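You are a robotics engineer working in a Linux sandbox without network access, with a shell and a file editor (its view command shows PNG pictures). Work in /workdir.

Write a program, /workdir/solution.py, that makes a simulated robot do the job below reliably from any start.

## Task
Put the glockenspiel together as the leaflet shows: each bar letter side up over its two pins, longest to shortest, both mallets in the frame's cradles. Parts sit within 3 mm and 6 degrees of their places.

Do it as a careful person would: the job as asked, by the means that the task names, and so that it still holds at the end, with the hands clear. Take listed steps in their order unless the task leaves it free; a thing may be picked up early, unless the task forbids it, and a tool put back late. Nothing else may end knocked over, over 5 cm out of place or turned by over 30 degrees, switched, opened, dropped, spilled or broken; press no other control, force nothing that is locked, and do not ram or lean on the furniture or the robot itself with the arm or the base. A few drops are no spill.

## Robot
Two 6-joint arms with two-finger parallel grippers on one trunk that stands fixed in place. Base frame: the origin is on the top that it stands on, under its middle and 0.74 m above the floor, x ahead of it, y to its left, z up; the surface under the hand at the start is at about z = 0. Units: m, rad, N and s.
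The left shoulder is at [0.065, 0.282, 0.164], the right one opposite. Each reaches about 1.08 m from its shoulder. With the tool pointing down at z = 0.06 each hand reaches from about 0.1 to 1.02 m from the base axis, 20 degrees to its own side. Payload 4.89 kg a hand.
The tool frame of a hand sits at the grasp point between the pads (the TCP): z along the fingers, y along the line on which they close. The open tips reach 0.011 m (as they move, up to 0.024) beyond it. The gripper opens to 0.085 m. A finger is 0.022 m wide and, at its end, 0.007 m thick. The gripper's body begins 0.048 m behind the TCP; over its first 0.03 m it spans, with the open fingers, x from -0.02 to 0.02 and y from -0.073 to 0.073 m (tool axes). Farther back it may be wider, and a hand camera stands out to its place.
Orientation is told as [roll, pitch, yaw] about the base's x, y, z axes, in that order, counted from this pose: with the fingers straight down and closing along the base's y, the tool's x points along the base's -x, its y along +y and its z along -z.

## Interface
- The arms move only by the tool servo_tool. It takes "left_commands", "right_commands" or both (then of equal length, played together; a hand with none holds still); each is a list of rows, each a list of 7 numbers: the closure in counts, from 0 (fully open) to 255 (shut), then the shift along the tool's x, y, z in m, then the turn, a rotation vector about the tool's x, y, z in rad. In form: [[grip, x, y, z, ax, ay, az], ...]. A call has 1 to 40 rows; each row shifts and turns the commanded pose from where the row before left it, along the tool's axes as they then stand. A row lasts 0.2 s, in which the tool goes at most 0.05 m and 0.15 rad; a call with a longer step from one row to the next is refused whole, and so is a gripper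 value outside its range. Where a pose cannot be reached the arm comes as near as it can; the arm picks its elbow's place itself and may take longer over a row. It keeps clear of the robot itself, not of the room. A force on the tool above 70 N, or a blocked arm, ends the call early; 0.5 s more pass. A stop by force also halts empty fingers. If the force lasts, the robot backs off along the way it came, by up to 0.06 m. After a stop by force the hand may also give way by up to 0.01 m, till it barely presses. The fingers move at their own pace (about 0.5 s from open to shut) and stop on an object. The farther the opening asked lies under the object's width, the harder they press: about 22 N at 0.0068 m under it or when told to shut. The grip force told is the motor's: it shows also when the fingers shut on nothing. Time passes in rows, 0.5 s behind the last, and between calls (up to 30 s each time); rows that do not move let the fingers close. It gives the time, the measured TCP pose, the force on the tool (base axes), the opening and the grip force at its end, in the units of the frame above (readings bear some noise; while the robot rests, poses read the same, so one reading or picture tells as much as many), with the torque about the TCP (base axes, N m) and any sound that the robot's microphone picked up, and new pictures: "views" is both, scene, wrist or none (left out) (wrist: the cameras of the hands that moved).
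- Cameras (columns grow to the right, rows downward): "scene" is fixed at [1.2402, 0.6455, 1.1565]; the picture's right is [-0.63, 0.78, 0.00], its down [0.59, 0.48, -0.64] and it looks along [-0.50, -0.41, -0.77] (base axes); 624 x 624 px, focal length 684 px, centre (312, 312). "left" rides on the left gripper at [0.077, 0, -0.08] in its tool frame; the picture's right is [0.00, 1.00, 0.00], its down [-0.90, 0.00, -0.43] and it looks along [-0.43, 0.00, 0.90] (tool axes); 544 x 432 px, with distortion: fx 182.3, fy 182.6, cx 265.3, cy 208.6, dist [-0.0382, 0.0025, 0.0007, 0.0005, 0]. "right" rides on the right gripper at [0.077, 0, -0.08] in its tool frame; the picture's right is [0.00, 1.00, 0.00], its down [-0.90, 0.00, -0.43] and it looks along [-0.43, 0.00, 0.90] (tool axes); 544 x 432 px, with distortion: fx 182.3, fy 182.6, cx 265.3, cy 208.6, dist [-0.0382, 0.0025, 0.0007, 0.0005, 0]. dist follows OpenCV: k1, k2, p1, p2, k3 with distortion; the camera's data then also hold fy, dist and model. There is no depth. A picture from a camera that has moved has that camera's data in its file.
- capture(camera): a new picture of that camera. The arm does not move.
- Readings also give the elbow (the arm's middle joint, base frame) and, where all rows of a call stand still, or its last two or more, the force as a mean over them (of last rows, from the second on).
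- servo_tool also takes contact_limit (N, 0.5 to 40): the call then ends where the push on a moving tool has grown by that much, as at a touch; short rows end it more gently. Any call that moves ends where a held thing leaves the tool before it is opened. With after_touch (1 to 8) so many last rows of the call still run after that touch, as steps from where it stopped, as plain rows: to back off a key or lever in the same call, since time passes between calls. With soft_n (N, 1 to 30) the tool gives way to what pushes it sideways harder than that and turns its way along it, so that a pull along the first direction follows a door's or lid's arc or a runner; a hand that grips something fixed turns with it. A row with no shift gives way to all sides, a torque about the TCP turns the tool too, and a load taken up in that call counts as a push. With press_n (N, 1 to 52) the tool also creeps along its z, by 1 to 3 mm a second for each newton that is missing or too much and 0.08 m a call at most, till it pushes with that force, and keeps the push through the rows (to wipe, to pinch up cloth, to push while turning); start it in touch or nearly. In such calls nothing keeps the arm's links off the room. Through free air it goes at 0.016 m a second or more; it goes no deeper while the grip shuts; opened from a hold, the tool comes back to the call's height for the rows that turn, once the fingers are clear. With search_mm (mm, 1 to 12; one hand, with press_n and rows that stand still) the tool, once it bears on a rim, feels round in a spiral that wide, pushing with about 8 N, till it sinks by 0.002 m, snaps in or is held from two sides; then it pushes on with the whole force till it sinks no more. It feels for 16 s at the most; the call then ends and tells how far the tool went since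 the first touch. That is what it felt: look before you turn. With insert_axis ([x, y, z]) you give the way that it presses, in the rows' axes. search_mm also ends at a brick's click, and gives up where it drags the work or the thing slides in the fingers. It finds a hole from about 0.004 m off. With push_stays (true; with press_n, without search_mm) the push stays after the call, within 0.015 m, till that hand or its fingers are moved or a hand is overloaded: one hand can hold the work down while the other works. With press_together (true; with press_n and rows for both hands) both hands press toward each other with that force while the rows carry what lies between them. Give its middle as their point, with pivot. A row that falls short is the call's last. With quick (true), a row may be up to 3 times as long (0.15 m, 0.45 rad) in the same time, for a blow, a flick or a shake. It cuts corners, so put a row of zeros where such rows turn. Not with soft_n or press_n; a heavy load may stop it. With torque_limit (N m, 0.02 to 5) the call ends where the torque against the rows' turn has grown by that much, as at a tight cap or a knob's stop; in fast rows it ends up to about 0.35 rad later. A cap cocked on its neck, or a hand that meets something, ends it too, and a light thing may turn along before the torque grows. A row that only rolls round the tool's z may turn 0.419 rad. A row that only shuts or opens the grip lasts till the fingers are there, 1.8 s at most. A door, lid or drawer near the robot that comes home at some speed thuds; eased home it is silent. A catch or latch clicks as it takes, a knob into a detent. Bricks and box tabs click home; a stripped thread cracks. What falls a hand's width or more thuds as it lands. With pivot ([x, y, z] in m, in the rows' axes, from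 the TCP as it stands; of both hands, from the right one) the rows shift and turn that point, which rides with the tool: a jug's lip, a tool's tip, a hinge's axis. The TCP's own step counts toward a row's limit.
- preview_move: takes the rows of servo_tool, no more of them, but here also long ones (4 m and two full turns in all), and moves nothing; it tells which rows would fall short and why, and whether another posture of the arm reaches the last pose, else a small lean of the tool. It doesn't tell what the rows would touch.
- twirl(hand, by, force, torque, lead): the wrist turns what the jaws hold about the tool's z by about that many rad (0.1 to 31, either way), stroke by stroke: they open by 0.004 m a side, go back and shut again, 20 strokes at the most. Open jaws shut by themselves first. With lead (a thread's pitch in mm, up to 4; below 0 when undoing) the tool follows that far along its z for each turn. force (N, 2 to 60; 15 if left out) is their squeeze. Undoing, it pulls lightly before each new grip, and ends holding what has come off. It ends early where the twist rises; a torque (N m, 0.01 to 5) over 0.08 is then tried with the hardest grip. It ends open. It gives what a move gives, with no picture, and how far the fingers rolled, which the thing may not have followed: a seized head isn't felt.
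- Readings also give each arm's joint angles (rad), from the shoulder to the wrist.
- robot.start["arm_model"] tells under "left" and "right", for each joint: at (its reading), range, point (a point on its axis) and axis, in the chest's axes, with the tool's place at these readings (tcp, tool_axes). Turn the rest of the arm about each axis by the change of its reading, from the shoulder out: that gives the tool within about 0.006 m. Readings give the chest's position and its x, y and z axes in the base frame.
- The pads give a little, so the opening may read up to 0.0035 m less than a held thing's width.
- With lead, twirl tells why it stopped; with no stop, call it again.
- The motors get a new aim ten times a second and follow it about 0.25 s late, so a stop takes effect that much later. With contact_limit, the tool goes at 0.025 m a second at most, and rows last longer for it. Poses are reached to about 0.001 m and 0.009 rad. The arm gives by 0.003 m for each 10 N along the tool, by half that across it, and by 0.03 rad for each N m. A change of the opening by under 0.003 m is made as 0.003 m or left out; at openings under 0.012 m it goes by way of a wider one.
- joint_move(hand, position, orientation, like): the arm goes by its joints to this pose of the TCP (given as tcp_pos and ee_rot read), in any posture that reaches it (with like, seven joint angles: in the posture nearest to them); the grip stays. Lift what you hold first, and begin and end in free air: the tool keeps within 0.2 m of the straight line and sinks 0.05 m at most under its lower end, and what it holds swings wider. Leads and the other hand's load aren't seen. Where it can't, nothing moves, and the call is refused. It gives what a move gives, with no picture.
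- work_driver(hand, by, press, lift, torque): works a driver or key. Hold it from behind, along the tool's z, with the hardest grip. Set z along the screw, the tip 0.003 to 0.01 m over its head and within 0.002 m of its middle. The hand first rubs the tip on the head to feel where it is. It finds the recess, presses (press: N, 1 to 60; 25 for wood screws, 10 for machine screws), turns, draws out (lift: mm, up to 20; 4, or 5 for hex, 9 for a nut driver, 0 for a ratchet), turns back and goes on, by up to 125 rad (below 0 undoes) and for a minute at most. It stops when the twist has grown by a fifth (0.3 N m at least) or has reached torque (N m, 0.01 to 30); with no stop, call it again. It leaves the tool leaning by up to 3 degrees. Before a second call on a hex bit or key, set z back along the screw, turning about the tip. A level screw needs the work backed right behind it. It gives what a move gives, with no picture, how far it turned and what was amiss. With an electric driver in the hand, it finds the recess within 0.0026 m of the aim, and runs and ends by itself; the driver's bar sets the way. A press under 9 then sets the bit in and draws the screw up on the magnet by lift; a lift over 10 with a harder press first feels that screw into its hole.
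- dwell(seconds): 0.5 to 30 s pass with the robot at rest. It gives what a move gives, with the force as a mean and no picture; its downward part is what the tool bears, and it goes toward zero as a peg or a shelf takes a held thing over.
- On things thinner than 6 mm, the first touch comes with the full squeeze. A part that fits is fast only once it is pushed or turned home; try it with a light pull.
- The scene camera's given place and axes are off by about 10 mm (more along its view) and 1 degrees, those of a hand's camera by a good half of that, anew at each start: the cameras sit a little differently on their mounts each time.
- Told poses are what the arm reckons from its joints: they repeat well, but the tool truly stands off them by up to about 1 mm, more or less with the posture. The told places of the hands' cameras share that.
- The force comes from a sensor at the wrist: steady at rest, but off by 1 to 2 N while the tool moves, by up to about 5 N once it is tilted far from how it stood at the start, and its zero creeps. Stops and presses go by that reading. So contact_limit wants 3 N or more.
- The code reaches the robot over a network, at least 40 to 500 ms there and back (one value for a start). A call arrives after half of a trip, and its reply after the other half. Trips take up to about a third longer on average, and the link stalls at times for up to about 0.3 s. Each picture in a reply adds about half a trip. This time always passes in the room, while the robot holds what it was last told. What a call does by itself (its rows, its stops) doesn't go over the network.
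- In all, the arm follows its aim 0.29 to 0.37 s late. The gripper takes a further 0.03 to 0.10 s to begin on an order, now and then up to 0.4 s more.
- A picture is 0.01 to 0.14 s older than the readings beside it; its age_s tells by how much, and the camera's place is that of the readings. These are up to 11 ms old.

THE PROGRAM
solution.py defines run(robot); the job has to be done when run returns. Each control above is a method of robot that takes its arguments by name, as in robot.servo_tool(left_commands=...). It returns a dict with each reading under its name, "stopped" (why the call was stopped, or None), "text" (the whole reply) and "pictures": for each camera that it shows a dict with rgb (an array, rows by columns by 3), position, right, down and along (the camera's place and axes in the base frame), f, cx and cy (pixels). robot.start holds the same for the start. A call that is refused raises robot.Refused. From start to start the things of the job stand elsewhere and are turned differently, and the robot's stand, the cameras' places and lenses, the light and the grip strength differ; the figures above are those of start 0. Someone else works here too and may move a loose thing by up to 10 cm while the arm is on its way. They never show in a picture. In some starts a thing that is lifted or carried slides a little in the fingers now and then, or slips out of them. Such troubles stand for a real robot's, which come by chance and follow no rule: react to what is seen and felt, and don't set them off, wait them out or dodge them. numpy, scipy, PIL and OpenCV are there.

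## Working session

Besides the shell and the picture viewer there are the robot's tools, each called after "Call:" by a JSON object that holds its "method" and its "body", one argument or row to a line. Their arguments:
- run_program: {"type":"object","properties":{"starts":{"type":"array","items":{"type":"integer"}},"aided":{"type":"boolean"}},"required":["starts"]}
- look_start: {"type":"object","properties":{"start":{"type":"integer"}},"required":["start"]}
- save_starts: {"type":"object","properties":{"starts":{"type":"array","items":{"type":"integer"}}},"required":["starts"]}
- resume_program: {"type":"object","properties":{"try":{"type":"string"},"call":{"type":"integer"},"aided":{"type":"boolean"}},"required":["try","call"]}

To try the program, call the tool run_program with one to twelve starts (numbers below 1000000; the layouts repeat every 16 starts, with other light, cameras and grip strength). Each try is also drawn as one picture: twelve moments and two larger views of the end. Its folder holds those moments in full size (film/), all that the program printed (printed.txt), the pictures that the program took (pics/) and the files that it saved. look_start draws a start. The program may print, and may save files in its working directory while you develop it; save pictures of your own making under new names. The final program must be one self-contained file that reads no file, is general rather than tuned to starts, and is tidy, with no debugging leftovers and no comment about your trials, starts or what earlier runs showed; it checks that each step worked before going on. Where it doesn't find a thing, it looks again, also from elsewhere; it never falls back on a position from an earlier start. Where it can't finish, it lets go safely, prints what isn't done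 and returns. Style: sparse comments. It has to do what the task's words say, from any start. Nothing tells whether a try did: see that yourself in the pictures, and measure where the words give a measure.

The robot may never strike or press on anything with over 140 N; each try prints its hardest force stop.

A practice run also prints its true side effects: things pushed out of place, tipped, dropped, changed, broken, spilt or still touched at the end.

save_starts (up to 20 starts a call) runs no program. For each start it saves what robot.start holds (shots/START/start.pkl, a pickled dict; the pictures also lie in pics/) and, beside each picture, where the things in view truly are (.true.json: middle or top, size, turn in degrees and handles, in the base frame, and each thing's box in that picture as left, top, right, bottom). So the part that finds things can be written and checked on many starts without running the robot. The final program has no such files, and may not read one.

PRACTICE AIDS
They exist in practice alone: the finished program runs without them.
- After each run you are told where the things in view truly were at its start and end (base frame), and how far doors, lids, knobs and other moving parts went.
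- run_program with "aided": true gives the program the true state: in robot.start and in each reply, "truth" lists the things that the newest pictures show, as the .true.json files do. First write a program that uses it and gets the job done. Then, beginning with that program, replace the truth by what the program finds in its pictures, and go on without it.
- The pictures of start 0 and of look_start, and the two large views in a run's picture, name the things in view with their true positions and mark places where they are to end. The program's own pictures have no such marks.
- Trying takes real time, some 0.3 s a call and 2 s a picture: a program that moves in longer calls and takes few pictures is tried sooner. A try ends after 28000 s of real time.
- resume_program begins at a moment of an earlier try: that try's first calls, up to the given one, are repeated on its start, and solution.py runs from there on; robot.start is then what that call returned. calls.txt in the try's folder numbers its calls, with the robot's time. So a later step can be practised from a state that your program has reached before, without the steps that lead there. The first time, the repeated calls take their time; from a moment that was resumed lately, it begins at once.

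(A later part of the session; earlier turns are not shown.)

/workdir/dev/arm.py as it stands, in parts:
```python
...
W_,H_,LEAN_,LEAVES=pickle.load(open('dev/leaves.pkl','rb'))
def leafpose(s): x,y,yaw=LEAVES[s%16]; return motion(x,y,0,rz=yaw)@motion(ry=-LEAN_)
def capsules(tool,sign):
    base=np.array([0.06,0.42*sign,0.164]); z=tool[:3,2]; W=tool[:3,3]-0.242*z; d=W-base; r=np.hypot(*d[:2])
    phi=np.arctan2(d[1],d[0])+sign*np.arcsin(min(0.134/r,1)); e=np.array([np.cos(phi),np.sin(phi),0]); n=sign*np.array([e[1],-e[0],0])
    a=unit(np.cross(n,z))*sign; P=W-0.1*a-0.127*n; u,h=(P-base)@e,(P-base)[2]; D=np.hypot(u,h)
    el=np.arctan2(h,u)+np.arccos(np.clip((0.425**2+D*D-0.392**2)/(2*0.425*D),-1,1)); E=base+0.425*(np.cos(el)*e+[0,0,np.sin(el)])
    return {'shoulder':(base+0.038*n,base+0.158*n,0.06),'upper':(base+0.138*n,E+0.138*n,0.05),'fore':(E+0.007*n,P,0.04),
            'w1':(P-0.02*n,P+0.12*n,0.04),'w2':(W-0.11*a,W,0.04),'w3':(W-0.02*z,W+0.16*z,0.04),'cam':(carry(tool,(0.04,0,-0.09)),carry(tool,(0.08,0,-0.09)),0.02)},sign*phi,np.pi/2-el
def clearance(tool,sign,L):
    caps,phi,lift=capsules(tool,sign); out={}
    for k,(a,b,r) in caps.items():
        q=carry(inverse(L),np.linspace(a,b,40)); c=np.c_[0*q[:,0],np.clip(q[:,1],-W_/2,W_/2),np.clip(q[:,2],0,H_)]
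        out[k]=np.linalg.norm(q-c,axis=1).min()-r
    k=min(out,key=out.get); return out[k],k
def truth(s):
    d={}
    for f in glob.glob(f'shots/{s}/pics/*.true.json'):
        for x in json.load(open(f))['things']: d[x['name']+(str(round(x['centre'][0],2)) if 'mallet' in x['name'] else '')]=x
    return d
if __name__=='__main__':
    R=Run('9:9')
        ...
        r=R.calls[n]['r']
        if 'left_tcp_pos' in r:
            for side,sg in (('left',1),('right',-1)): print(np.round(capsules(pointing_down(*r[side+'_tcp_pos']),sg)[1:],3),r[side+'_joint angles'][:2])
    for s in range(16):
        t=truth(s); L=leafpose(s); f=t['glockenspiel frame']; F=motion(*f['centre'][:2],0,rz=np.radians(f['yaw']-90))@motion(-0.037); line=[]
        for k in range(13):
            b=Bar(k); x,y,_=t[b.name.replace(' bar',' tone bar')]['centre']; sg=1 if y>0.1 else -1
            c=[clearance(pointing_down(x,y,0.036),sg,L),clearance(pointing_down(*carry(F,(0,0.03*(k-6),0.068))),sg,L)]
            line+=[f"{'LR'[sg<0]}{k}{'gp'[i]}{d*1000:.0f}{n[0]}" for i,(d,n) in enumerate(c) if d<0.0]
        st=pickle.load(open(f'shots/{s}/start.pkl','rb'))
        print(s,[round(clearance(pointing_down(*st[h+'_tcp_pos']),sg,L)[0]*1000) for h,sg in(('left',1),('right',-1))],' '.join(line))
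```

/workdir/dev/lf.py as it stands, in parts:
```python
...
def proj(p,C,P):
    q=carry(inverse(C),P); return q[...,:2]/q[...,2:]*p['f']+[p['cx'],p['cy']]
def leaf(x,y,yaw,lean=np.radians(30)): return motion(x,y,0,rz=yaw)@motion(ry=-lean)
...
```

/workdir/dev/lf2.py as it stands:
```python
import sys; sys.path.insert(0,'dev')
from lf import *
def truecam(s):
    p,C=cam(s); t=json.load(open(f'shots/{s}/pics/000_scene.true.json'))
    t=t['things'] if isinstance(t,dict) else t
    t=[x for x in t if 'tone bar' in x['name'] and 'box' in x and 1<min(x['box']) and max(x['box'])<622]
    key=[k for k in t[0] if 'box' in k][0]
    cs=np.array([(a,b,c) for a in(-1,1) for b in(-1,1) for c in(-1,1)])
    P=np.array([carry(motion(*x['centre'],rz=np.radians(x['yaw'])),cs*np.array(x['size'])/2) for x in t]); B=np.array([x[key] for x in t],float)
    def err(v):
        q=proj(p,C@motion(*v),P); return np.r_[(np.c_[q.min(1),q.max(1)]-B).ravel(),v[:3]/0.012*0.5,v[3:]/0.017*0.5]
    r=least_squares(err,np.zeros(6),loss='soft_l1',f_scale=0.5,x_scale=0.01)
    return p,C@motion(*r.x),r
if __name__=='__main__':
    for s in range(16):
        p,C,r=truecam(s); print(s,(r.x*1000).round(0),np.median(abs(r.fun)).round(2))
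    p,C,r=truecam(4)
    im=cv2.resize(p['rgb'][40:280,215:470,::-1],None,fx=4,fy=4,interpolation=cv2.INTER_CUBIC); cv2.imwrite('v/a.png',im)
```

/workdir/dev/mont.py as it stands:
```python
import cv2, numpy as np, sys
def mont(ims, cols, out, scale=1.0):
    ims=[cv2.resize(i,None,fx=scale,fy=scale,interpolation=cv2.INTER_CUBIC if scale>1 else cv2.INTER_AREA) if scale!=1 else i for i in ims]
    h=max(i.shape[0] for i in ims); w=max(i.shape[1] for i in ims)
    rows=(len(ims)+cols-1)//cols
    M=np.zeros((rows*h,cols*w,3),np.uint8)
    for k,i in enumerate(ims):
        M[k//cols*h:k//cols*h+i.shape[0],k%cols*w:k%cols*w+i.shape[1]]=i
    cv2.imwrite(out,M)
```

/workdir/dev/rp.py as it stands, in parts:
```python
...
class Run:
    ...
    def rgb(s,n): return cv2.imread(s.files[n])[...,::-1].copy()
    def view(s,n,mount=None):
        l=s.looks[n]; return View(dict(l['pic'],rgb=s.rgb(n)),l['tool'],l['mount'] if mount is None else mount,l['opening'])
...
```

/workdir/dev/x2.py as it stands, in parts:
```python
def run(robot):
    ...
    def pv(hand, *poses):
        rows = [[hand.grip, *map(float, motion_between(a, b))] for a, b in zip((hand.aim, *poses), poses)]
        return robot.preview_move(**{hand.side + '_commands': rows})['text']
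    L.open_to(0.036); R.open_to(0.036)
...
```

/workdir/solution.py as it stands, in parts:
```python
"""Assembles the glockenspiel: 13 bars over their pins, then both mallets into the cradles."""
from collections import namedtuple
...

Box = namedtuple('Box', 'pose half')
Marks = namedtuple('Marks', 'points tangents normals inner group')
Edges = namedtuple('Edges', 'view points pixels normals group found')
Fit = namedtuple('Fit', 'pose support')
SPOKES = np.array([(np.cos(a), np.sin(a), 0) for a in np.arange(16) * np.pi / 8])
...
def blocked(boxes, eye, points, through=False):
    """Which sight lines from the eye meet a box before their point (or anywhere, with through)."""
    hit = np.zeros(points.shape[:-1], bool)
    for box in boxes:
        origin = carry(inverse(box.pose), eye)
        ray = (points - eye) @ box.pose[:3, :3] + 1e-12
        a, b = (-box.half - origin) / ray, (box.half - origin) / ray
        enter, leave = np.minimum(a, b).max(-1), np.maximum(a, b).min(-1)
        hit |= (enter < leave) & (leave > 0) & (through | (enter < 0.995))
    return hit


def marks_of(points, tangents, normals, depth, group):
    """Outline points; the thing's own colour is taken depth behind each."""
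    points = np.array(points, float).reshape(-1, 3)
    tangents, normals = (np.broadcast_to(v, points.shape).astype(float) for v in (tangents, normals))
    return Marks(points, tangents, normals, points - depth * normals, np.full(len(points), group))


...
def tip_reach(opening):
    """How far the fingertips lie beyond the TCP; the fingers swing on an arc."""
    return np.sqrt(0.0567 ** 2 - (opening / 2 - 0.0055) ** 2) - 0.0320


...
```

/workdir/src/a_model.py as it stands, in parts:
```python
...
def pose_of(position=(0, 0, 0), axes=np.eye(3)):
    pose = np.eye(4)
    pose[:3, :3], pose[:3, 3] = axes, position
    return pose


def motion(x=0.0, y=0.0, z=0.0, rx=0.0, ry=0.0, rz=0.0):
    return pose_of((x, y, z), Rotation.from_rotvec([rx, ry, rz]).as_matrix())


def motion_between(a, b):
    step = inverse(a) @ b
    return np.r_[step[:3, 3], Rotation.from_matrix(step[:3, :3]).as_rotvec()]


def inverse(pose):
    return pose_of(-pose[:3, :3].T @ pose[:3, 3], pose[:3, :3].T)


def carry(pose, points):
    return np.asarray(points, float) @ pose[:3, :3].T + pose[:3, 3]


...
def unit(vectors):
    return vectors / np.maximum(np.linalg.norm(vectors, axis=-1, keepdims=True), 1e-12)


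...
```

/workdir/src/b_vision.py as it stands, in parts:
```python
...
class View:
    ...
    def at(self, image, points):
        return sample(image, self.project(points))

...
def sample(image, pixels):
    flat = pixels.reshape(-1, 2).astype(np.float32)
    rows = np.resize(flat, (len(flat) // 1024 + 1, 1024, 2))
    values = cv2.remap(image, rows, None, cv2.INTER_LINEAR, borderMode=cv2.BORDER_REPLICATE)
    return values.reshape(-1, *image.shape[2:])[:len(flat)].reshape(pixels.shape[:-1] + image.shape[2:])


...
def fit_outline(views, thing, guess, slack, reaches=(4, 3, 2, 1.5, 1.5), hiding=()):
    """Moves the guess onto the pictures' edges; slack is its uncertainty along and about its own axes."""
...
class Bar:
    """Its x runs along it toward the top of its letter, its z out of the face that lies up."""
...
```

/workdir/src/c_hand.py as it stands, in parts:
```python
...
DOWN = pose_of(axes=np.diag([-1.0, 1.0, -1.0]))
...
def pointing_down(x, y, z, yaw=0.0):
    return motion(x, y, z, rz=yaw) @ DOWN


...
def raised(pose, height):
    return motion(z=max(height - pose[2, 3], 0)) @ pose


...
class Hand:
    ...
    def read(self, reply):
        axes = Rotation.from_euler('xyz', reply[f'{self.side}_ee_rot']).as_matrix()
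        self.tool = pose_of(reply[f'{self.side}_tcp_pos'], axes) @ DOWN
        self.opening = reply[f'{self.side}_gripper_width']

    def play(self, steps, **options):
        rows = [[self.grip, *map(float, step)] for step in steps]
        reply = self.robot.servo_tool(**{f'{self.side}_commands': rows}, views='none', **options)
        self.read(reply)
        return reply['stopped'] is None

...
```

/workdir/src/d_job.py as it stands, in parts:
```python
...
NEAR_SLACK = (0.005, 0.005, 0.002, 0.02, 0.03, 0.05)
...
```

```bash
cd /workdir; cat > dev/arm2.py <<'E'
import sys; sys.path.insert(0,'dev')
from arm import *
for s in range(16):
    t=truth(s); L=leafpose(s); f=t['glockenspiel frame']; F=motion(*f['centre'][:2],0,rz=np.radians(f['yaw']-90))@motion(-0.037); line=[]
    for lean in (0,15,25,35,45):
        g,p=[],[]
        for k in range(13):
            b=Bar(k); T=t[b.name.replace(' bar',' tone bar')]; x,y,_=T['centre']; sg=1 if y>0.1 else -1
            G=motion(z=-0.008,rx=np.pi)@motion(ry=-sg*np.radians(lean))@motion(z=-0.0244)
            tool=motion(x,y,0.023,rz=np.radians(T['yaw']+90))@G
            assert lean==0 or tool[1,2]*sg>0
            g.append(clearance(tool,sg,L)); p.append(clearance(F@b.seat@motion(z=0.008)@G,sg,L))
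        g,p=min(g),min(p); line.append(f'{lean}: {g[0]*1000:4.0f}{g[1][:2]} {p[0]*1000:4.0f}{p[1][:2]}')
    print('%2d'%s,' | '.join(line))
E
python dev/arm2.py
```

```text
 0 0:  -43up   43up | 15:  -31up   40up | 25:  -26up   21w2 | 35:  -22up  -25w2 | 45:  -22up  -40w1
 1 0:  -50up   40up | 15:  -36up   52up | 25:  -30up   33w2 | 35:  -26up  -13w2 | 45:  -25up  -39w2
 2 0:   21up   58up | 15:   16up   35up | 25:   13up    3w2 | 35:    9up  -39w2 | 45:    5up  -40w1
 3 0:  -45up   39up | 15:  -37up   24up | 25:  -31up   11up | 35:  -29up   -2up | 45:  -29up  -38w2
 4 0:  -19up   42up | 15:  -24up   22up | 25:  -23up   -3w2 | 35:  -23up  -40w2 | 45:  -26up  -40w2
 5 0:  -17up   30up | 15:  -21up   14up | 25:  -24up   -1up | 35:  -26up  -19up | 45:  -29up  -40w2
 6 0:  -28sh   27up | 15:  -26sh   31up | 25:  -28sh   11up | 35:  -24up   -8up | 45:  -28up  -40w2
 7 0:  -31sh   25up | 15:  -27up   22up | 25:  -28up   -3up | 35:  -30up  -39w2 | 45:  -33up  -50up
 8 0:   -7up   41up | 15:  -12up   19up | 25:  -15up    2up | 35:  -19up  -19up | 45:  -23up  -43up
 9 0:  -56sh   10up | 15:  -49up   17up | 25:  -49up   16up | 35:  -47up   -5w2 | 45:  -49up  -40w2
10 0:   17up   58up | 15:   18up   48up | 25:   18up   21w2 | 35:   17up  -24w2 | 45:    9w2  -40w1
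11 0:  -30up   73ca | 15:  -20up   39w2 | 25:  -16up   -8w2 | 35:  -15up  -40w2 | 45:  -16up  -40w1
12 0:  -49up   42up | 15:  -42up   52up | 25:  -37up   27w2 | 35:  -32up  -19w2 | 45:  -32up  -40w1
13 0:   -2up   65up | 15:   -1up   50up | 25:   -1up   16w2 | 35:   -2up  -30w2 | 45:   -4up  -40w1
14 0:    5up   73up | 15:    4up   47ca | 25:    3up   23w2 | 35:    1up  -23w2 | 45:   -2up  -40w2
15 0:  -29up   66up | 15:  -22up   44up | 25:  -19up   26up | 35:  -20up    5w2 | 45:  -22up  -37w2
```

```bash
cd /workdir; cat > dev/lf4.py <<'E'
"""How far the leaflet was moved in a run, from the first and last film frames."""
import sys; sys.path.insert(0,'dev')
from lf2 import *
from scipy.optimize import minimize
W,H,lean,LEAVES=pickle.load(open('dev/leaves.pkl','rb'))
c=0.003
gr=lambda rgb:cv2.GaussianBlur(cv2.cvtColor(rgb,cv2.COLOR_RGB2GRAY).astype(np.float32),(0,0),0.6)
hp=lambda a:np.clip(cv2.GaussianBlur(a,(0,0),1.0)-cv2.GaussianBlur(a,(0,0),4),-12,12)
g=np.stack(np.meshgrid(np.arange(-W/2,W/2,c),np.arange(H,0,-c)),-1); G=np.dstack([0*g[...,0],g])
p4,C4,_=truecam(4); T=hp(sample(gr(p4['rgb']),proj(p4,C4,carry(leaf(*LEAVES[4],lean),G))))
def find(rgb,p,C,v0):
    gray=gr(rgb); best=(-9,)
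    g=np.stack(np.meshgrid(np.arange(-W/2-0.06,W/2+0.06,c),np.arange(H+2*c,-2*c,-c)),-1); B=np.dstack([0*g[...,0],g])
    for yaw in v0[2]+np.radians(np.arange(-24,25,2)):
        for x in v0[0]+np.arange(-0.03,0.09,0.007):
            m=cv2.matchTemplate(hp(sample(gray,proj(p,C,carry(leaf(x,v0[1],yaw,lean),B)))),T,cv2.TM_CCOEFF_NORMED); i,j=np.unravel_index(m.argmax(),m.shape)
            if m.max()>best[0]: best=(m.max(),*carry(leaf(x,v0[1],yaw),(0,-0.06+c*j,0))[:2],yaw)
    v0=np.array(best[1:]); sc=lambda v:-float(cv2.matchTemplate(hp(sample(gray,proj(p,C,carry(leaf(*v,lean),G)))),T,cv2.TM_CCOEFF_NORMED)[0,0])
    r=minimize(sc,v0,method='Nelder-Mead',options=dict(initial_simplex=v0+np.vstack([np.zeros(3),np.diag([.004,.004,.02])])))
    return r.x,-r.fun
for d in sys.argv[1:]:
    s=int(d.split('start')[1])%16; p,C,_=truecam(s); f=sorted(glob.glob(d+'/film/*.png'))
    fr=lambda x:cv2.resize(cv2.imread(x)[:,120:520,::-1],(624,624),interpolation=cv2.INTER_CUBIC)
    a,sa=find(fr(f[0]),p,C,LEAVES[s]); b,sb=find(fr(f[-1]),p,C,LEAVES[s])
    mid=lambda v:carry(leaf(*v),(0,0,H/2))
    print(d,'score %.2f %.2f'%(sa,sb),'moved mm',((mid(b)-mid(a))[:2]*1000).round(),'turn',np.degrees(b[2]-a[2]).round(1))
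E
python dev/lf4.py runs/005_start0 runs/006_start? runs/009_start{7,8,9,10,11,12,13,14,15}
```

```text
runs/005_start0 score 0.58 0.98 moved mm [26. 10.] turn -8.7
runs/006_start1 score 0.49 0.96 moved mm [42. 10.] turn -10.8
runs/006_start2 score 0.71 0.45 moved mm [21. -7.] turn 5.7
runs/006_start3 score 0.79 0.86 moved mm [34. -7.] turn 7.0
runs/006_start4 score 0.99 0.96 moved mm [36.  5.] turn -9.2
runs/006_start5 score 0.70 0.97 moved mm [27. 22.] turn 4.5
runs/006_start6 score 0.47 0.97 moved mm [44.  8.] turn -11.5
runs/009_start7 score 0.84 0.95 moved mm [38.  6.] turn -9.6
runs/009_start8 score 0.71 0.94 moved mm [31. -8.] turn 8.3
runs/009_start9 score 0.63 0.90 moved mm [47. 11.] turn -12.4
runs/009_start10 score 0.58 0.95 moved mm [2. 0.] turn -0.6
runs/009_start11 score 0.76 0.95 moved mm [24.  4.] turn -6.0
runs/009_start12 score 0.65 0.96 moved mm [35.  4.] turn -8.7
runs/009_start13 score 0.66 0.91 moved mm [19. -5.] turn 5.0
runs/009_start14 score 0.64 0.91 moved mm [20.  4.] turn -6.0
runs/009_start15 score 0.38 0.92 moved mm [26. -5.] turn 6.1
```

```bash
cd /workdir; cat > dev/push.py <<'E'
import sys; sys.path.insert(0,'dev')
from arm import *
class Leaf:
    def __init__(s,v): s.v=np.array(v,float); s.v0=s.v.copy(); s.worst=[]
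    def pose(s,v=None): x,y,yaw=s.v if v is None else v; return motion(x,y,0,rz=yaw)@motion(ry=-LEAN_)
    def mid(s,v=None): return carry(s.pose(v),(0,0,H_/2))[:2]
    def moved(s): return s.mid()-s.mid(s.v0)
    def touch(s,tool,sign):
        caps=capsules(tool,sign)[0]; A=np.array([np.linspace(a,b,25) for a,b,r in caps.values()]).reshape(-1,3); r=np.repeat([c[2] for c in caps.values()],25)
        for _ in range(30):
            L=s.pose(); q=carry(inverse(L),A); c=np.c_[0*q[:,0],np.clip(q[:,1],-W_/2,W_/2),np.clip(q[:,2],0,H_)]
            d=np.linalg.norm(q-c,axis=1)-r; k=d.argmin()
            if d[k]>-0.0003: return d[k]
            n=unit((L[:3,:3]@(c[k]-q[k]))[:2]); arm=carry(L,c[k])[:2]-s.mid(); m=arm[0]*n[1]-arm[1]*n[0]; c2=0.15**2
            t=min(-d[k],0.002)/(1+m*m/c2); mid=s.mid()+n*t; s.v[2]+=m/c2*t; s.v[:2]+=mid-s.mid()
        return d[k]
    def go(s,a,b,sign):
        w=motion_between(a,b); n=int(max(np.linalg.norm(w[:3])/0.015,np.linalg.norm(w[3:])/0.3))+1
        for k in range(1,n+1): s.touch(a@motion(*w*k/n),sign)
def replay(key,verbose=False):
    R=Run(key); s=int(R.dir.split('start')[1])%16; L=Leaf(LEAVES[s]); st=pickle.load(open(f'shots/{s}/start.pkl','rb'))
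    pos={h:pointing_down(*st[h+'_tcp_pos'],st[h+'_ee_rot'][2]) for h in('left','right')}; big=[]
    for n,c in R.calls.items():
        if c['name']!='servo_tool': continue
        for h,sg in(('left',1),('right',-1)):
            if h+'_commands' in c['kw']:
                m0=L.moved()
                if not c['r']['stopped']:
                    for row in c['kw'][h+'_commands']:
                        b=pos[h]@motion(*row[1:]); 
                        if any(row[1:]): L.go(pos[h],b,sg)
                        pos[h]=b
                r=c['r']; pos[h]=pose_of(r[h+'_tcp_pos'],Rotation.from_euler('xyz',r[h+'_ee_rot']).as_matrix())@DOWN
                d=np.linalg.norm(L.moved()-m0)
                if d>0.002: big.append(f"{n}{h[0]}{np.round(r[h+'_tcp_pos'],2).tolist()}:{d*1000:.0f}")
    print(R.dir,(L.moved()*1000).round(),np.degrees(L.v[2]-L.v0[2]).round(1),' '.join(big))
if __name__=='__main__':
    for k in sys.argv[1:]: replay(k)
E
time python dev/push.py 5:0 6:1 6:3 6:6 9:7 9:8 9:9 9:10 9:12 9:14
```

```text
runs/005_start0 [16. -3.] -7.9 11l[0.52, 0.47, 0.11]:10 46l[0.45, 0.56, 0.2]:3
runs/006_start1 [24. -2.] -12.4 11l[0.56, 0.38, 0.11]:13 48l[0.45, 0.56, 0.2]:10
runs/006_start3 [23.  3.] 11.4 3r[0.56, -0.35, 0.11]:9 39r[0.45, -0.56, 0.2]:14
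runs/006_start6 [ 20. -11.] -9.4 11l[0.48, 0.47, 0.11]:16 137l[0.31, 0.5, 0.08]:3
runs/009_start7 [20. -9.] -10.1 11l[0.52, 0.5, 0.11]:19
runs/009_start8 [18. 12.] 8.4 39r[0.45, -0.56, 0.2]:11 258r[0.71, 0.04, 0.11]:10
runs/009_start9 [31. -5.] -15.5 9l[0.46, 0.33, 0.25]:3 11l[0.44, 0.47, 0.11]:21 48l[0.45, 0.56, 0.2]:3
runs/009_start10 [0. 0.] 0.0 
runs/009_start12 [22. -3.] -10.1 11l[0.45, 0.47, 0.11]:13 36l[0.37, 0.46, 0.04]:2 48l[0.45, 0.56, 0.2]:3
runs/009_start14 [ 2. -2.] -0.6 243l[0.7, 0.06, 0.11]:2
real	0m7.210s
user	0m7.259s
sys	0m0.092s
```

```bash
cd /workdir; cat > dev/lf5.py <<'E'
import sys; args=sys.argv[1:]; sys.argv=sys.argv[:1]; sys.path.insert(0,'dev')
from lf4 import *
for d in args:
    s=int(d.split('start')[1])%16; p,C,_=truecam(s); out=[]
    for f in sorted(glob.glob(d+'/film/*.png')):
        v,sc=find(cv2.resize(cv2.imread(f)[:,120:520,::-1],(624,624),interpolation=cv2.INTER_CUBIC),p,C,LEAVES[s])
        m=carry(leaf(*v),(0,0,H/2))-carry(leaf(*LEAVES[s]),(0,0,H/2))
        out.append(f"{os.path.basename(f)[3:-4]}:{m[0]*1000:.0f},{m[1]*1000:.0f},{np.degrees(v[2]-LEAVES[s][2]):.0f}({sc:.1f})")
    print(d,' '.join(out))
E
python dev/lf5.py runs/009_start14 runs/006_start4 runs/009_start9 runs/009_start13 runs/009_start10; python dev/push.py 6:4 9:13; grep -n "" runs/009_start14/calls.txt | sed -n '1,24p' | cut -c1-100
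```

```text
runs/009_start14 0s:0,0,-0(0.6) 29s:-1,-1,-1(0.8) 61s:-2,-1,-0(0.8) 85s:-1,-1,-0(0.8) 112s:20,5,-6(0.9) 142s:19,4,-6(0.8) 169s:20,5,-6(0.9) 212s:20,5,-6(0.9) 267s:20,5,-6(0.7) 331s:20,5,-6(0.6) 415s:20,5,-6(0.9) 502s:20,5,-6(0.9)
runs/006_start4 0s:0,-0,0(1.0) 32s:0,0,0(1.0) 70s:26,5,-7(0.9) 91s:26,5,-7(0.9) 118s:30,5,-8(0.4) 152s:30,5,-8(0.8) 195s:30,5,-8(0.7) 248s:30,5,-8(1.0) 309s:32,5,-8(0.6) 388s:36,5,-9(0.8) 488s:36,5,-9(1.0) 579s:36,5,-9(1.0)
runs/009_start9 0s:-0,-0,0(0.6) 36s:37,9,-10(0.8) 59s:37,9,-10(0.9) 81s:38,9,-10(0.6) 103s:41,9,-11(0.6) 132s:48,10,-12(0.5) 164s:47,10,-12(0.9) 206s:49,9,-12(0.5) 262s:47,10,-12(0.5) 326s:47,10,-12(0.9) 388s:46,11,-13(0.8) 478s:47,10,-12(0.9)
runs/009_start13 0s:-0,-0,-0(0.7) 30s:0,-0,0(0.8) 59s:0,-1,0(0.9) 77s:1,-1,0(0.6) 103s:18,-5,5(0.5) 133s:18,-6,5(0.5) 175s:19,-5,5(0.9) 218s:18,-5,5(0.3) 274s:19,-5,5(0.4) 321s:19,-5,5(0.5) 400s:19,-6,5(0.7) 475s:19,-5,5(0.9)
runs/009_start10 0s:0,0,-0(0.6) 36s:-0,0,-0(0.9) 64s:-0,0,-0(0.9) 85s:-0,0,-0(0.9) 108s:1,1,0(0.8) 135s:2,0,-1(0.9) 163s:3,1,-1(0.7) 206s:2,0,-1(0.9) 256s:2,0,-1(0.7) 319s:2,0,-1(0.6) 377s:3,1,-0(0.5) 462s:2,0,-1(1.0)
runs/006_start4 [14. -8.] -7.2 11l[0.51, 0.51, 0.11]:13
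runs/009_start13 [1. 2.] 0.3 
1:1 2.2 s servo_tool
2:2 2.4 s capture
3:3 5.8 s servo_tool
4:4 6.0 s capture
5:5 10.6 s servo_tool
6:6 10.8 s capture
7:7 17.8 s servo_tool
8:8 18.0 s capture
9:9 29.0 s servo_tool
10:10 29.2 s capture
11:11 32.7 s servo_tool
12:12 32.9 s capture
13:13 37.7 s servo_tool
14:14 38.0 s capture
15:15 44.8 s servo_tool
16:16 45.0 s capture
17:17 55.8 s servo_tool
18:18 56.0 s capture
19:19 61.0 s servo_tool
20:20 61.2 s capture
21:21 62.9 s servo_tool
22:22 65.4 s servo_tool
23:23 67.0 s servo_tool
24:24 68.5 s servo_tool
```

```bash
cd /workdir; python - <<'E'
import re
s=open('dev/arm.py').read()
s=s.replace("return {'shoulder':(base+0.038*n,base+0.158*n,0.06),'upper':(base+0.138*n,E+0.138*n,0.05),","return {'shoulder':(base+0.038*n,base+PAR[0]*n,PAR[1]),'upper':(base+0.138*n,E+0.138*n,PAR[2]),")
s=s.replace("def leafpose","PAR=[0.158,0.06,0.05,0.15]\ndef leafpose")
open('dev/arm.py','w').write(s)
s=open('dev/push.py').read()
s=s.replace("c2=0.15**2","c2=PAR[3]**2").replace("    print(R.dir,(L.moved()","    if not verbose: return np.r_[L.moved()*1000,np.degrees(L.v[2]-L.v0[2])]\n    print(R.dir,(L.moved()").replace("replay(k)","replay(k,True)")
open('dev/push.py','w').write(s)
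E
cat > dev/push2.py <<'E'
import sys; sys.path.insert(0,'dev')
from push import *
M={'5:0':(26,10,-8.7),'6:1':(42,10,-10.8),'6:3':(34,-7,7),'6:4':(36,5,-9.2),'6:6':(44,8,-11.5),'9:7':(38,6,-9.6),'9:8':(31,-8,8.3),'9:9':(47,11,-12.4),'9:10':(2,0,-.6),'9:11':(24,4,-6),'9:12':(35,4,-8.7),'9:13':(19,-5,5),'9:14':(20,4,-6),'9:15':(26,-5,6.1)}
print(np.array(list(M.values())).T)
for par in ([0.158,0.06,0.05,0.2],[0.19,0.06,0.05,0.2],[0.19,0.065,0.055,0.2],[0.21,0.065,0.055,0.2],[0.19,0.075,0.055,0.2]):
    PAR[:]=par; o=np.array([replay(k) for k in M]); print(par,np.abs(o-list(M.values())).mean(0).round(1)); print(o.T.round())
E
time python dev/push2.py
```

```text
[[ 26.   42.   34.   36.   44.   38.   31.   47.    2.   24.   35.   19.   20.   26. ]
 [ 10.   10.   -7.    5.    8.    6.   -8.   11.    0.    4.    4.   -5.    4.   -5. ]
 [ -8.7 -10.8   7.   -9.2 -11.5  -9.6   8.3 -12.4  -0.6  -6.   -8.7   5.   -6.    6.1]]
[0.158, 0.06, 0.05, 0.2] [ 9.4 12.4  2.4]
[[ 22.  34.  32.  18.  25.  25.  25.  43.   0.  17.  29.   1.   2.  20.]
 [ -4.  -2.   3. -11. -17. -12.  16.  -6.   0.  -2.  -4.   2.  -2.   6.]
 [ -6. -10.   9.  -5.  -6.  -7.   6. -12.   0.  -5.  -8.   0.  -0.   6.]]
[0.19, 0.06, 0.05, 0.2] [ 5.9 12.8  1.3]
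[[ 30.  43.  42.  32.  42.  36.  37.  62.  26.  25.  42.  19.  23.  31.]
 [ -5.  -3.   5. -11. -11. -13.   6. -10.   4.  -4.  -6.   3.  -8.   4.]
 [ -8. -11.  10.  -9. -12. -10.  11. -16.  -3.  -6.  -9.   6.  -7.   8.]]
[0.19, 0.065, 0.055, 0.2] [ 8.5 13.6  2. ]
[[ 33.  46.  45.  35.  45.  39.  40.  66.  35.  28.  46.  22.  27.  34.]
 [ -6.  -4.   6. -11. -11. -12.  11. -11.   6.  -4.  -7.   3.  -7.   5.]
 [ -9. -12.  11. -10. -13. -11.  11. -16.  -3.  -7. -10.   7.  -8.   9.]]
[0.21, 0.065, 0.055, 0.2] [23.3 13.2  3.4]
[[ 46.  56.  56.  51.  60.  52.  62.  80.  68.  40.  59.  31.  46.  44.]
 [ -9.  -6.   8. -10.  -9.  -8.   1. -14.  11.  -7. -10.   3.   3.   7.]
 [-10. -14.  13. -13. -15. -13.  12. -17.  -2.  -8. -11.   8. -10.  10.]]
[0.19, 0.075, 0.055, 0.2] [16.9 13.4  3.4]
[[ 41.  53.  52.  44.  54.  48.  50.  74.  52.  36.  53.  28.  34.  40.]
 [ -8.  -5.   7.  -9.  -9.  -7.   4. -12.   9.  -6.  -9.   3.  -6.   6.]
 [-10. -14.  13. -12. -15. -13.  13. -17.  -4.  -8. -11.   8. -10.  10.]]
real	1m3.473s
user	1m3.397s
sys	0m0.135s
```

```bash
cd /workdir; cat > dev/push3.py <<'E'
import sys; sys.path.insert(0,'dev')
from push import *
PAR[:]=[0.185,0.06,0.05,0.2]
def sim(s,policy):
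    t=truth(s); L=Leaf(LEAVES[s]); f=t['glockenspiel frame']; F=motion(*f['centre'][:2],0,rz=np.radians(f['yaw']-90))@motion(-0.037); low=1
    for k in range(13):
        b=Bar(k); T=t[b.name.replace(' bar',' tone bar')]; x,y,_=T['centre']; sg=1 if y>0.1 else -1
        lean,roll,off=policy(x,y*sg)
        G=motion(sg*off,z=-0.008,rx=np.pi)@motion(ry=-sg*np.radians(lean))@motion(rx=-np.radians(roll))@motion(z=-0.0244)
        tool=motion(x,y,0.023,rz=np.radians(T['yaw']+90))@G
        assert roll==0 or tool[0,2]<0.1
        place=F@b.seat@motion(z=0.008)@G
        L.go(raised(place,0.11),raised(tool,0.11),sg); L.go(raised(tool,0.11),tool,sg); L.go(raised(place,0.11),place,sg)
    return np.linalg.norm(L.moved())*1000
def pan(x,y): return np.degrees(np.arctan2(y-0.42,x-0.06)+np.arcsin(0.134/np.hypot(y-0.42,x-0.06)))
for name,pol in (('none',lambda x,y:(0,0,0)),('l10',lambda x,y:(10,0,0)),('l20',lambda x,y:(20,0,0)),('l25',lambda x,y:(25,0,0)),('l30',lambda x,y:(30,0,0)),
                 ('off15',lambda x,y:(0,0,0.015)),('pan',lambda x,y:(np.clip((pan(x,y)-10)*1.2,0,25),0,0)),('pan+roll',lambda x,y:(np.clip((pan(x,y)-10)*1.2,0,25),7*(x<0.33),0))):
    print('%9s'%name,' '.join('%3.0f'%sim(s,pol) for s in range(16)))
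E
time python dev/push3.py
```

```text
     none  27  26   0  27  31  23  40  35   6  61   6  17  39   2   0  16
      l10  18  22   0  23  31  25  39  29  11  48   0  13  26   2   0  13
      l20  15  18   0  20  13  25  33  26  14  35   0  11  18   1   0  11
      l25  13  17   0  19  10  25  26  34  16  32   0   9  16   1   0  11
      l30   3   6  12  19  28  25  12  38  19   8   1  35   1   4   0  11
    off15  24  24   0  26  31  23  40  32   8  58   0  15  33   2   0  15
      pan  17  26   0  27  16  23  29  28   6  40   0  15  16   2   0  16
 pan+roll  17  26   0  27  16  23  22  28   6  31   0  15  21   2   0  16
real	0m19.788s
user	0m19.892s
sys	0m0.080s
```

```bash
cd /workdir; cat > dev/data.py <<'E'
"""Close views of bars with their true poses, from logged runs."""
import sys; sys.path.insert(0,'dev')
from rp import *
def true_pose(t): return motion(*t['centre'],rz=np.radians(t['yaw']+90))
def hovers(keys):
    for key in keys:
        R=Run(key)
        for n,l in R.looks.items():
            if n<21 or l['opening']<0.03: continue
            for t in R.calls[n]['r'].get('truth',[]):
                if 'tone bar' in t['name'] and np.linalg.norm(np.array(t['centre'][:2])-l['tool'][:2,3])<0.01 and t['tilt']<3:
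                    slot=[k for k in range(13) if Bar(k).name==t['name'].replace(' tone','')][0]
                    yield key,n,R.view(n),slot,true_pose(t)
E
cat > dev/t8.py <<'E'
import sys; sys.path.insert(0,'dev')
from data import *
s=np.arange(0.014,-0.014,-0.0002); X,Y=np.meshgrid(s,s[15:-15],indexing='ij'); G=np.dstack([X,Y,0*X+0.003]); acc={}
for key,n,v,slot,pose in hovers(['9:7','9:13','9:14']):
    b=Bar(slot); f=fit_outline([v],b,pose,NEAR_SLACK); acc.setdefault(slot%7,[]).append(v.at(v.rgb,carry(f.pose,G)))
rows=[np.hstack([np.mean(acc[k],0) for k in range(7)])]+[np.hstack([acc[k][i] for k in range(7)]) for i in (0,3,5)]
cv2.imwrite('v/a.png',cv2.resize(np.vstack(rows)[...,::-1].astype(np.uint8),None,fx=1.6,fy=1.6))
E
python dev/t8.py
```

```text
(no output)
```

View /workdir/v/a.png

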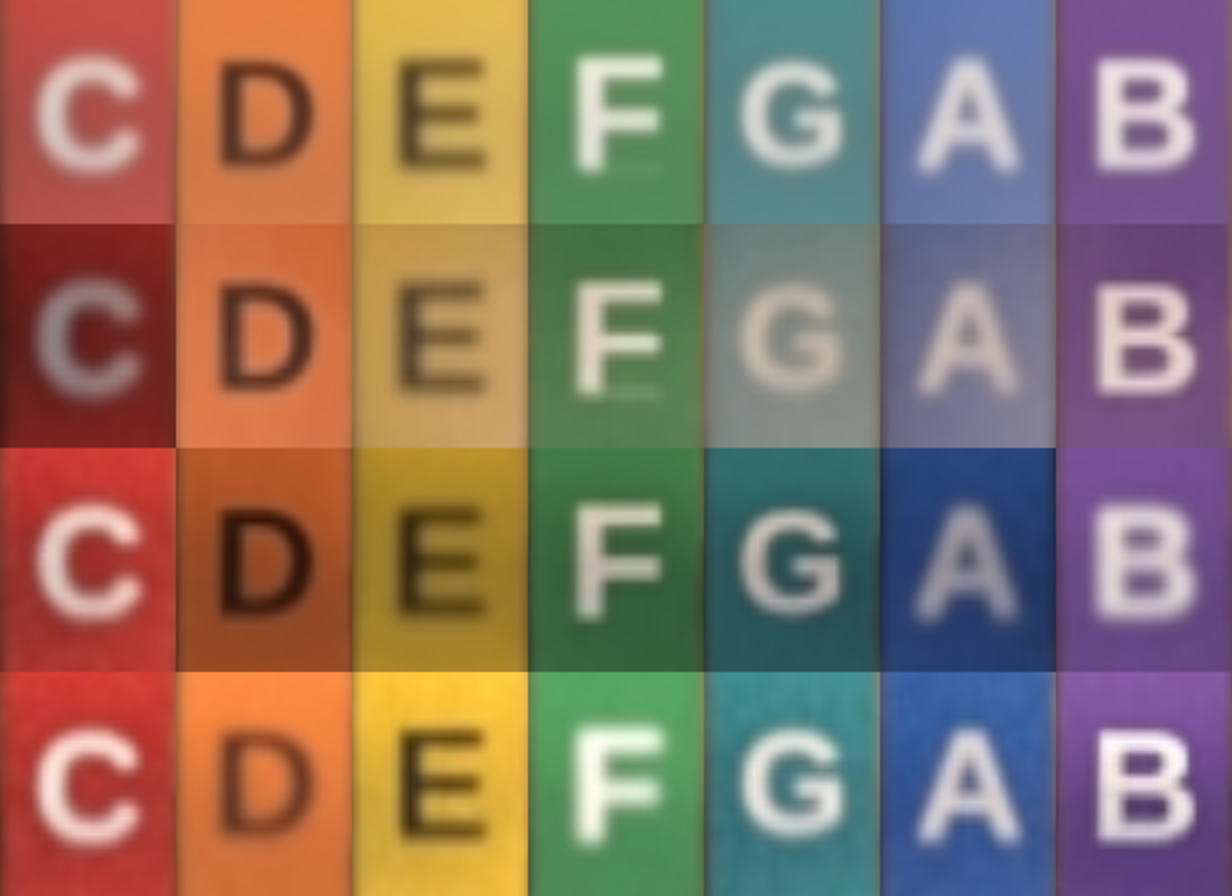

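```bash
cd /workdir; python - <<'E'
import sys; sys.path.insert(0,'dev')
from rp import *
for d in sorted(glob.glob('runs/009*'))+sorted(glob.glob('runs/007*')):
    R=Run(d[5:8].lstrip('0')+':'+d.split('start')[1]); out=[]; last=None
    for n,l in R.looks.items():
        if l['opening']>0.025: last=None; continue
        T=l['tool']
        for t in R.calls[n]['r'].get('truth',[]):
            p=carry(inverse(T),t['centre'])
            if ('bar' in t['name'] and np.linalg.norm(p)<0.035 and abs(p[1])<0.004 and l['opening']>0.015):
                dz=p[2]-0.0134
                if (abs(dz)>0.0018 or abs(p[0])>0.002 or t['tilt']>2) and last!=t['name']: out.append(f"{t['name'][0]}{t['name'].split()[1][:3]}:{p[0]*1000:.0f},{dz*1000:.1f},{t['tilt']:.0f}°")
                last=t['name']
            if 'mallet' in t['name'] and l['opening']<0.015 and abs(p[1])<0.004 and np.linalg.norm(p)<0.05 and (abs(p[2]-0.0124)>0.002 or t['tilt']>2) and last!='m': out.append(f"M:{p[0]*1000+25:.0f},{(p[2]-0.0124)*1000:.1f},{t['tilt']:.0f}°"); last='m'
    print(d[5:],' '.join(out))
E
python dev/ev.py 9:10 | head -5; grep -B6 -A3 LOST runs/009_start10/notes.txt | cut -c1-150
```

```text
009_start10 sred:-0,2.1,1° sgre:-0,9.4,1° M:-0,-1.4,16°
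009_start11 M:1,-0.5,15°
009_start12 M:-1,0.0,12°
009_start13 M:0,0.1,12°
009_start14 M:0,-0.2,12°
009_start15 M:-1,-1.2,15°
009_start16 sora:-0,1.9,1° sgre:-1,2.6,1° M:-0,-1.0,18°
009_start18 M:0,0.4,16°
009_start20 M:-1,-0.7,13°
009_start7 lgre:0,2.8,0° sblu:-1,2.0,0° M:0,-1.2,15°
009_start8 sgre:1,10.1,0° M:-0,-1.3,18° M:-0,-2.2,17°
009_start9 M:1,-0.6,12°
007_start0 lpur:0,-1.9,0° M:-0,-0.3,13°
007_start2 lred:1,-2.0,1° sred:-0,2.8,0° M:0,-1.5,14°
007_start4 lblu:0,3.9,0° lpur:-1,4.9,1° sora:-0,-2.2,0° M:0,-1.0,16°
== runs/009_start10
25 LOST right stopped in row 4 ( of 16 [0.4173, -0.3423, 0.1102] 1.35 t 70.4
   127 long purple [0.515 0.363 0.023] -> [ 0.411 -0.029  0.071] yaw 94.0 tilt 0 [0.068, 0.075]
   142 short red [ 0.367 -0.365  0.023] -> [0.411 0.002 0.071] yaw 95.0 tilt 1 [0.067, 0.074]
   187 short green [0.424 0.392 0.023] -> [0.405 0.091 0.063] yaw 95.0 tilt 1 [0.06, 0.067]
[16] mount [-8.3  0.   6.1 -1.1 11.1 -1.1] 20 0.082 [ 0.3 -0.1 -0.3  0.   0.1  0. ]
[18] frame [(array([ 0.4128, -0.0288, -0.0008]), np.float64(0.085), {'felt': (402, 416), 'pin': (148, 200), 'cradle': (168, 172)}), (array([ 0.4134, -
[18] long red bar
[20]   examine long red bar 1.0 [-0.5  0.4 -0.5  0.9 -1.   1.4] {'side': (76, 76), 'end': (14, 14), 'hole': (16, 16), 'other hole': (16, 16)}
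[20]   home? [  26.1  155.1  -24.8   -5.8    6.1 1478.1]
[25]    STOP stopped in row 4 (right hand): the held thing left the tool; the commanded pose is now the measured one
[25]   LOST 0.0 [ 0.4173 -0.3423  0.1102]
[28]   examine long red bar 0.34 [  0.   -0.1   0.    0.2 -29.  -24.9] {'side': (17, 76), 'end': (3, 14), 'hole': (4, 16), 'other hole': (8, 16)}
[30]   examine long red bar 1.0 [-0.4  0.3 -0.3  0.9 -3.4 -1.3] {'side': (76, 76), 'end': (14, 14), 'hole': (16, 16), 'other hole': (16, 16)}
[30]   home? [  26.2  155.8  -24.7   -1.4    4.4 1472.3]
```

```bash
cd /workdir; cp -r src dev/src_old; cat > src/a_model.py <<'E'
"""Assembles the glockenspiel: 13 bars over their pins, then both mallets into the cradles."""
from collections import namedtuple
from itertools import product

import cv2
import numpy as np
from scipy.optimize import least_squares
from scipy.spatial.transform import Rotation

# Sizes in m. The frame's x runs from the bars to the cradles, its y from long bars to short ones.
BAR_LENGTHS = 0.1733 * 2 ** (-np.array([0, 2, 4, 5, 7, 9, 11, 12, 14, 16, 17, 19, 21]) / 24)
BAR_WIDTH, BAR_HEIGHT, BAR_PITCH = 0.022, 0.006, 0.030
HOLE_AT, HOLE_RADIUS = 0.276, 0.0032
FELT_TOP, PIN_TOP, PIN_RADIUS = 0.0445, 0.061, 0.002
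BOARD_BAR_Z = 0.023
CRADLE_X, CRADLE_Y, CRADLE_FLOOR, CRADLE_TOP = (0.0909, 0.1219), 0.060, 0.029, 0.040
MALLET_HALF, HEAD_AT, HEAD_RADIUS, SHAFT_RADIUS = 0.115, 0.104, 0.0108, 0.0032

# Hue in degrees where each paint begins, is full, stays full and ends; in the order of the notes.
PAINTS = {
    'red': (-30, -15, 9, 17), 'orange': (9, 17, 24, 38), 'yellow': (32, 40, 58, 75),
    'green': (65, 85, 142, 162), 'teal': (142, 162, 192, 208), 'blue': (198, 212, 240, 258),
    'purple': (240, 258, 305, 335),
}
LETTERS = ('.###. ####. ##### ##### .###. ..#.. ####.',
           '#...# #...# #.... #.... #.... .#.#. #...#',
           '#.... #...# ####. ####. #.### .#.#. ####.',
           '#...# #...# #.... #.... #...# ##### #...#',
           '.###. ####. ##### #.... .###. #...# ####.')

Box = namedtuple('Box', 'pose half')
Marks = namedtuple('Marks', 'points tangents normals inner group')
Edges = namedtuple('Edges', 'view points pixels normals group found')
Fit = namedtuple('Fit', 'pose support')
SPOKES = np.array([(np.cos(a), np.sin(a), 0) for a in np.arange(16) * np.pi / 8])


# ---------------------------------------------------------------- geometry

def pose_of(position=(0, 0, 0), axes=np.eye(3)):
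    pose = np.eye(4)
    pose[:3, :3], pose[:3, 3] = axes, position
    return pose


def motion(x=0.0, y=0.0, z=0.0, rx=0.0, ry=0.0, rz=0.0):
    return pose_of((x, y, z), Rotation.from_rotvec([rx, ry, rz]).as_matrix())


def motion_between(a, b):
    step = inverse(a) @ b
    return np.r_[step[:3, 3], Rotation.from_matrix(step[:3, :3]).as_rotvec()]


def inverse(pose):
    return pose_of(-pose[:3, :3].T @ pose[:3, 3], pose[:3, :3].T)


def carry(pose, points):
    return np.asarray(points, float) @ pose[:3, :3].T + pose[:3, 3]


def apart(a, b):
    return np.linalg.norm(a[:3, 3] - b[:3, 3])


def heading(pose):
    return np.arctan2(pose[1, 0], pose[0, 0])


def levelled(pose):
    return motion(*pose[:3, 3], rz=heading(pose))


def raised(pose, height):
    return motion(z=max(height - pose[2, 3], 0)) @ pose


def turned(pose, rotation):
    """The pose turned on the spot by a rotation vector in base axes."""
    return pose_of(pose[:3, 3], Rotation.from_rotvec(rotation).as_matrix() @ pose[:3, :3])


def unit(vectors):
    return vectors / np.maximum(np.linalg.norm(vectors, axis=-1, keepdims=True), 1e-12)


def span(x, y, z):
    limits = np.array([x, y, z], float)
    return Box(pose_of(limits.mean(1)), np.abs(limits[:, 1] - limits[:, 0]) / 2)


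def placed(pose, boxes):
    return [Box(pose @ box.pose, box.half) for box in boxes]


def overlap(a, b):
    if apart(a.pose, b.pose) > np.linalg.norm(a.half) + np.linalg.norm(b.half):
        return False
    first, second = a.pose[:3, :3].T, b.pose[:3, :3].T
    axes = np.vstack([first, second, np.cross(first[:, None], second).reshape(-1, 3)])
    reach = np.abs(axes @ first.T) @ a.half + np.abs(axes @ second.T) @ b.half
    return (np.abs(axes @ (a.pose - b.pose)[:3, 3]) <= reach + 1e-9).all()


def blocked(boxes, eye, points, through=False):
    """Which sight lines from the eye meet a box before their point (or anywhere, with through)."""
    hit = np.zeros(points.shape[:-1], bool)
    for box in boxes:
        origin = carry(inverse(box.pose), eye)
        ray = (points - eye) @ box.pose[:3, :3] + 1e-12
        a, b = (-box.half - origin) / ray, (box.half - origin) / ray
        enter, leave = np.minimum(a, b).max(-1), np.maximum(a, b).min(-1)
        hit |= (enter < leave) & (leave > 0) & (through | (enter < 0.995))
    return hit


def marks_of(points, tangents, normals, depth, group):
    """Outline points; the thing's own colour is taken depth behind each."""
    points = np.array(points, float).reshape(-1, 3)
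    tangents, normals = (np.broadcast_to(v, points.shape).astype(float) for v in (tangents, normals))
    return Marks(points, tangents, normals, points - depth * normals, np.full(len(points), group))


def silhouette(box, eye, spacing, group):
    origin, axes = carry(inverse(box.pose), eye), box.pose[:3, :3]
    parts = []
    for k in np.flatnonzero(box.half > 0.004):
        i, j, room = (k + 1) % 3, (k + 2) % 3, box.half[k] - 0.002
        for si, sj in product((1, -1), repeat=2):
            if (origin[i] * si > box.half[i]) != (origin[j] * sj > box.half[j]):
                edge = np.zeros((int(2 * room / spacing) + 2, 3))
                edge[:, i], edge[:, j] = si * box.half[i], sj * box.half[j]
                edge[:, k] = np.linspace(-room, room, len(edge))
                normals = unit(np.cross(np.eye(3)[k], edge - origin))
                normals *= np.sign((normals * edge).sum(1))[:, None]
                parts.append(marks_of(carry(box.pose, edge), axes[:, k], normals @ axes.T, 0.002, group))
    return parts


def joined(parts):
    return Marks(*(np.concatenate(column) for column in zip(*parts)))


def chosen(marks, keep):
    return Marks(*(column[keep] for column in marks))


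def tip_reach(opening):
    """How far the fingertips lie beyond the TCP; the fingers swing on an arc."""
    return np.sqrt(0.0567 ** 2 - (opening / 2 - 0.0055) ** 2) - 0.0320


def lowest_tip(tool, opening):
    return carry(tool, list(product((-0.011, 0.011), (-opening / 2, opening / 2), [tip_reach(opening)])))[:, 2].min()


def gripper_boxes(opening):
    tip, inside = tip_reach(opening), opening / 2
    boxes = [span((-0.038, 0.038), (-0.04, 0.04), (-0.15, -0.075)),
             span((-0.02, 0.02), (-0.073, 0.073), (-0.078, -0.048))]
    for side in (-1, 1):
        boxes += [span((-0.011, 0.011), (side * inside, side * (inside + 0.008)), (tip - 0.018, tip)),
                  span((-0.012, 0.012), (side * inside, side * (inside + 0.014)), (tip - 0.04, tip - 0.018)),
                  span((-0.02, 0.02), (side * inside, side * (inside + 0.035)), (-0.048, tip - 0.04))]
    return boxes
E
python - <<'E'
import sys; sys.path.insert(0,'dev')
from rp import *
ims=[]
for key,ns in (('6:2',(125,161,236)),('6:4',(100,227))):
    R=Run(key)
    for n in ns:
        m=[k for k in R.looks if k>=n][:4]; print(key,m)
        for t in R.calls[m[0]]['r']['truth']:
            if t['tilt']>4 and 'bar' in t['name']: print('   ',t['name'],t['centre'],t['yaw'],t['tilt'],t['foot_top_z'])
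        ims.append(R.rgb(m[1])[...,::-1])
mont(ims,3,'v/a.png',1.0)
E
```

```text
6:2 [125, 127, 129, 131]
    long purple tone bar [0.398, 0.115, 0.019] -109.0 90 [0.008, 0.03]
6:2 [161, 163, 165, 167]
    long purple tone bar [0.398, 0.115, 0.019] 8.0 90 [0.008, 0.03]
    short red tone bar [0.415, -0.142, 0.059] 136.0 8 [0.049, 0.069]
6:2 [236, 238, 240, 246]
    long purple tone bar [0.398, 0.115, 0.019] 4.0 90 [0.008, 0.03]
    short teal tone bar [0.503, 0.386, 0.023] 1.0 180 [0.02, 0.026]
6:4 [100, 102, 104, 106]
    long blue tone bar [0.403, 0.074, 0.056] 91.0 89 [0.045, 0.067]
6:4 [227, 229, 231, 233]
    long blue tone bar [0.403, 0.074, 0.056] -174.0 90 [0.045, 0.067]
    short blue tone bar [0.508, -0.144, 0.017] 172.0 12 [0.004, 0.031]
```

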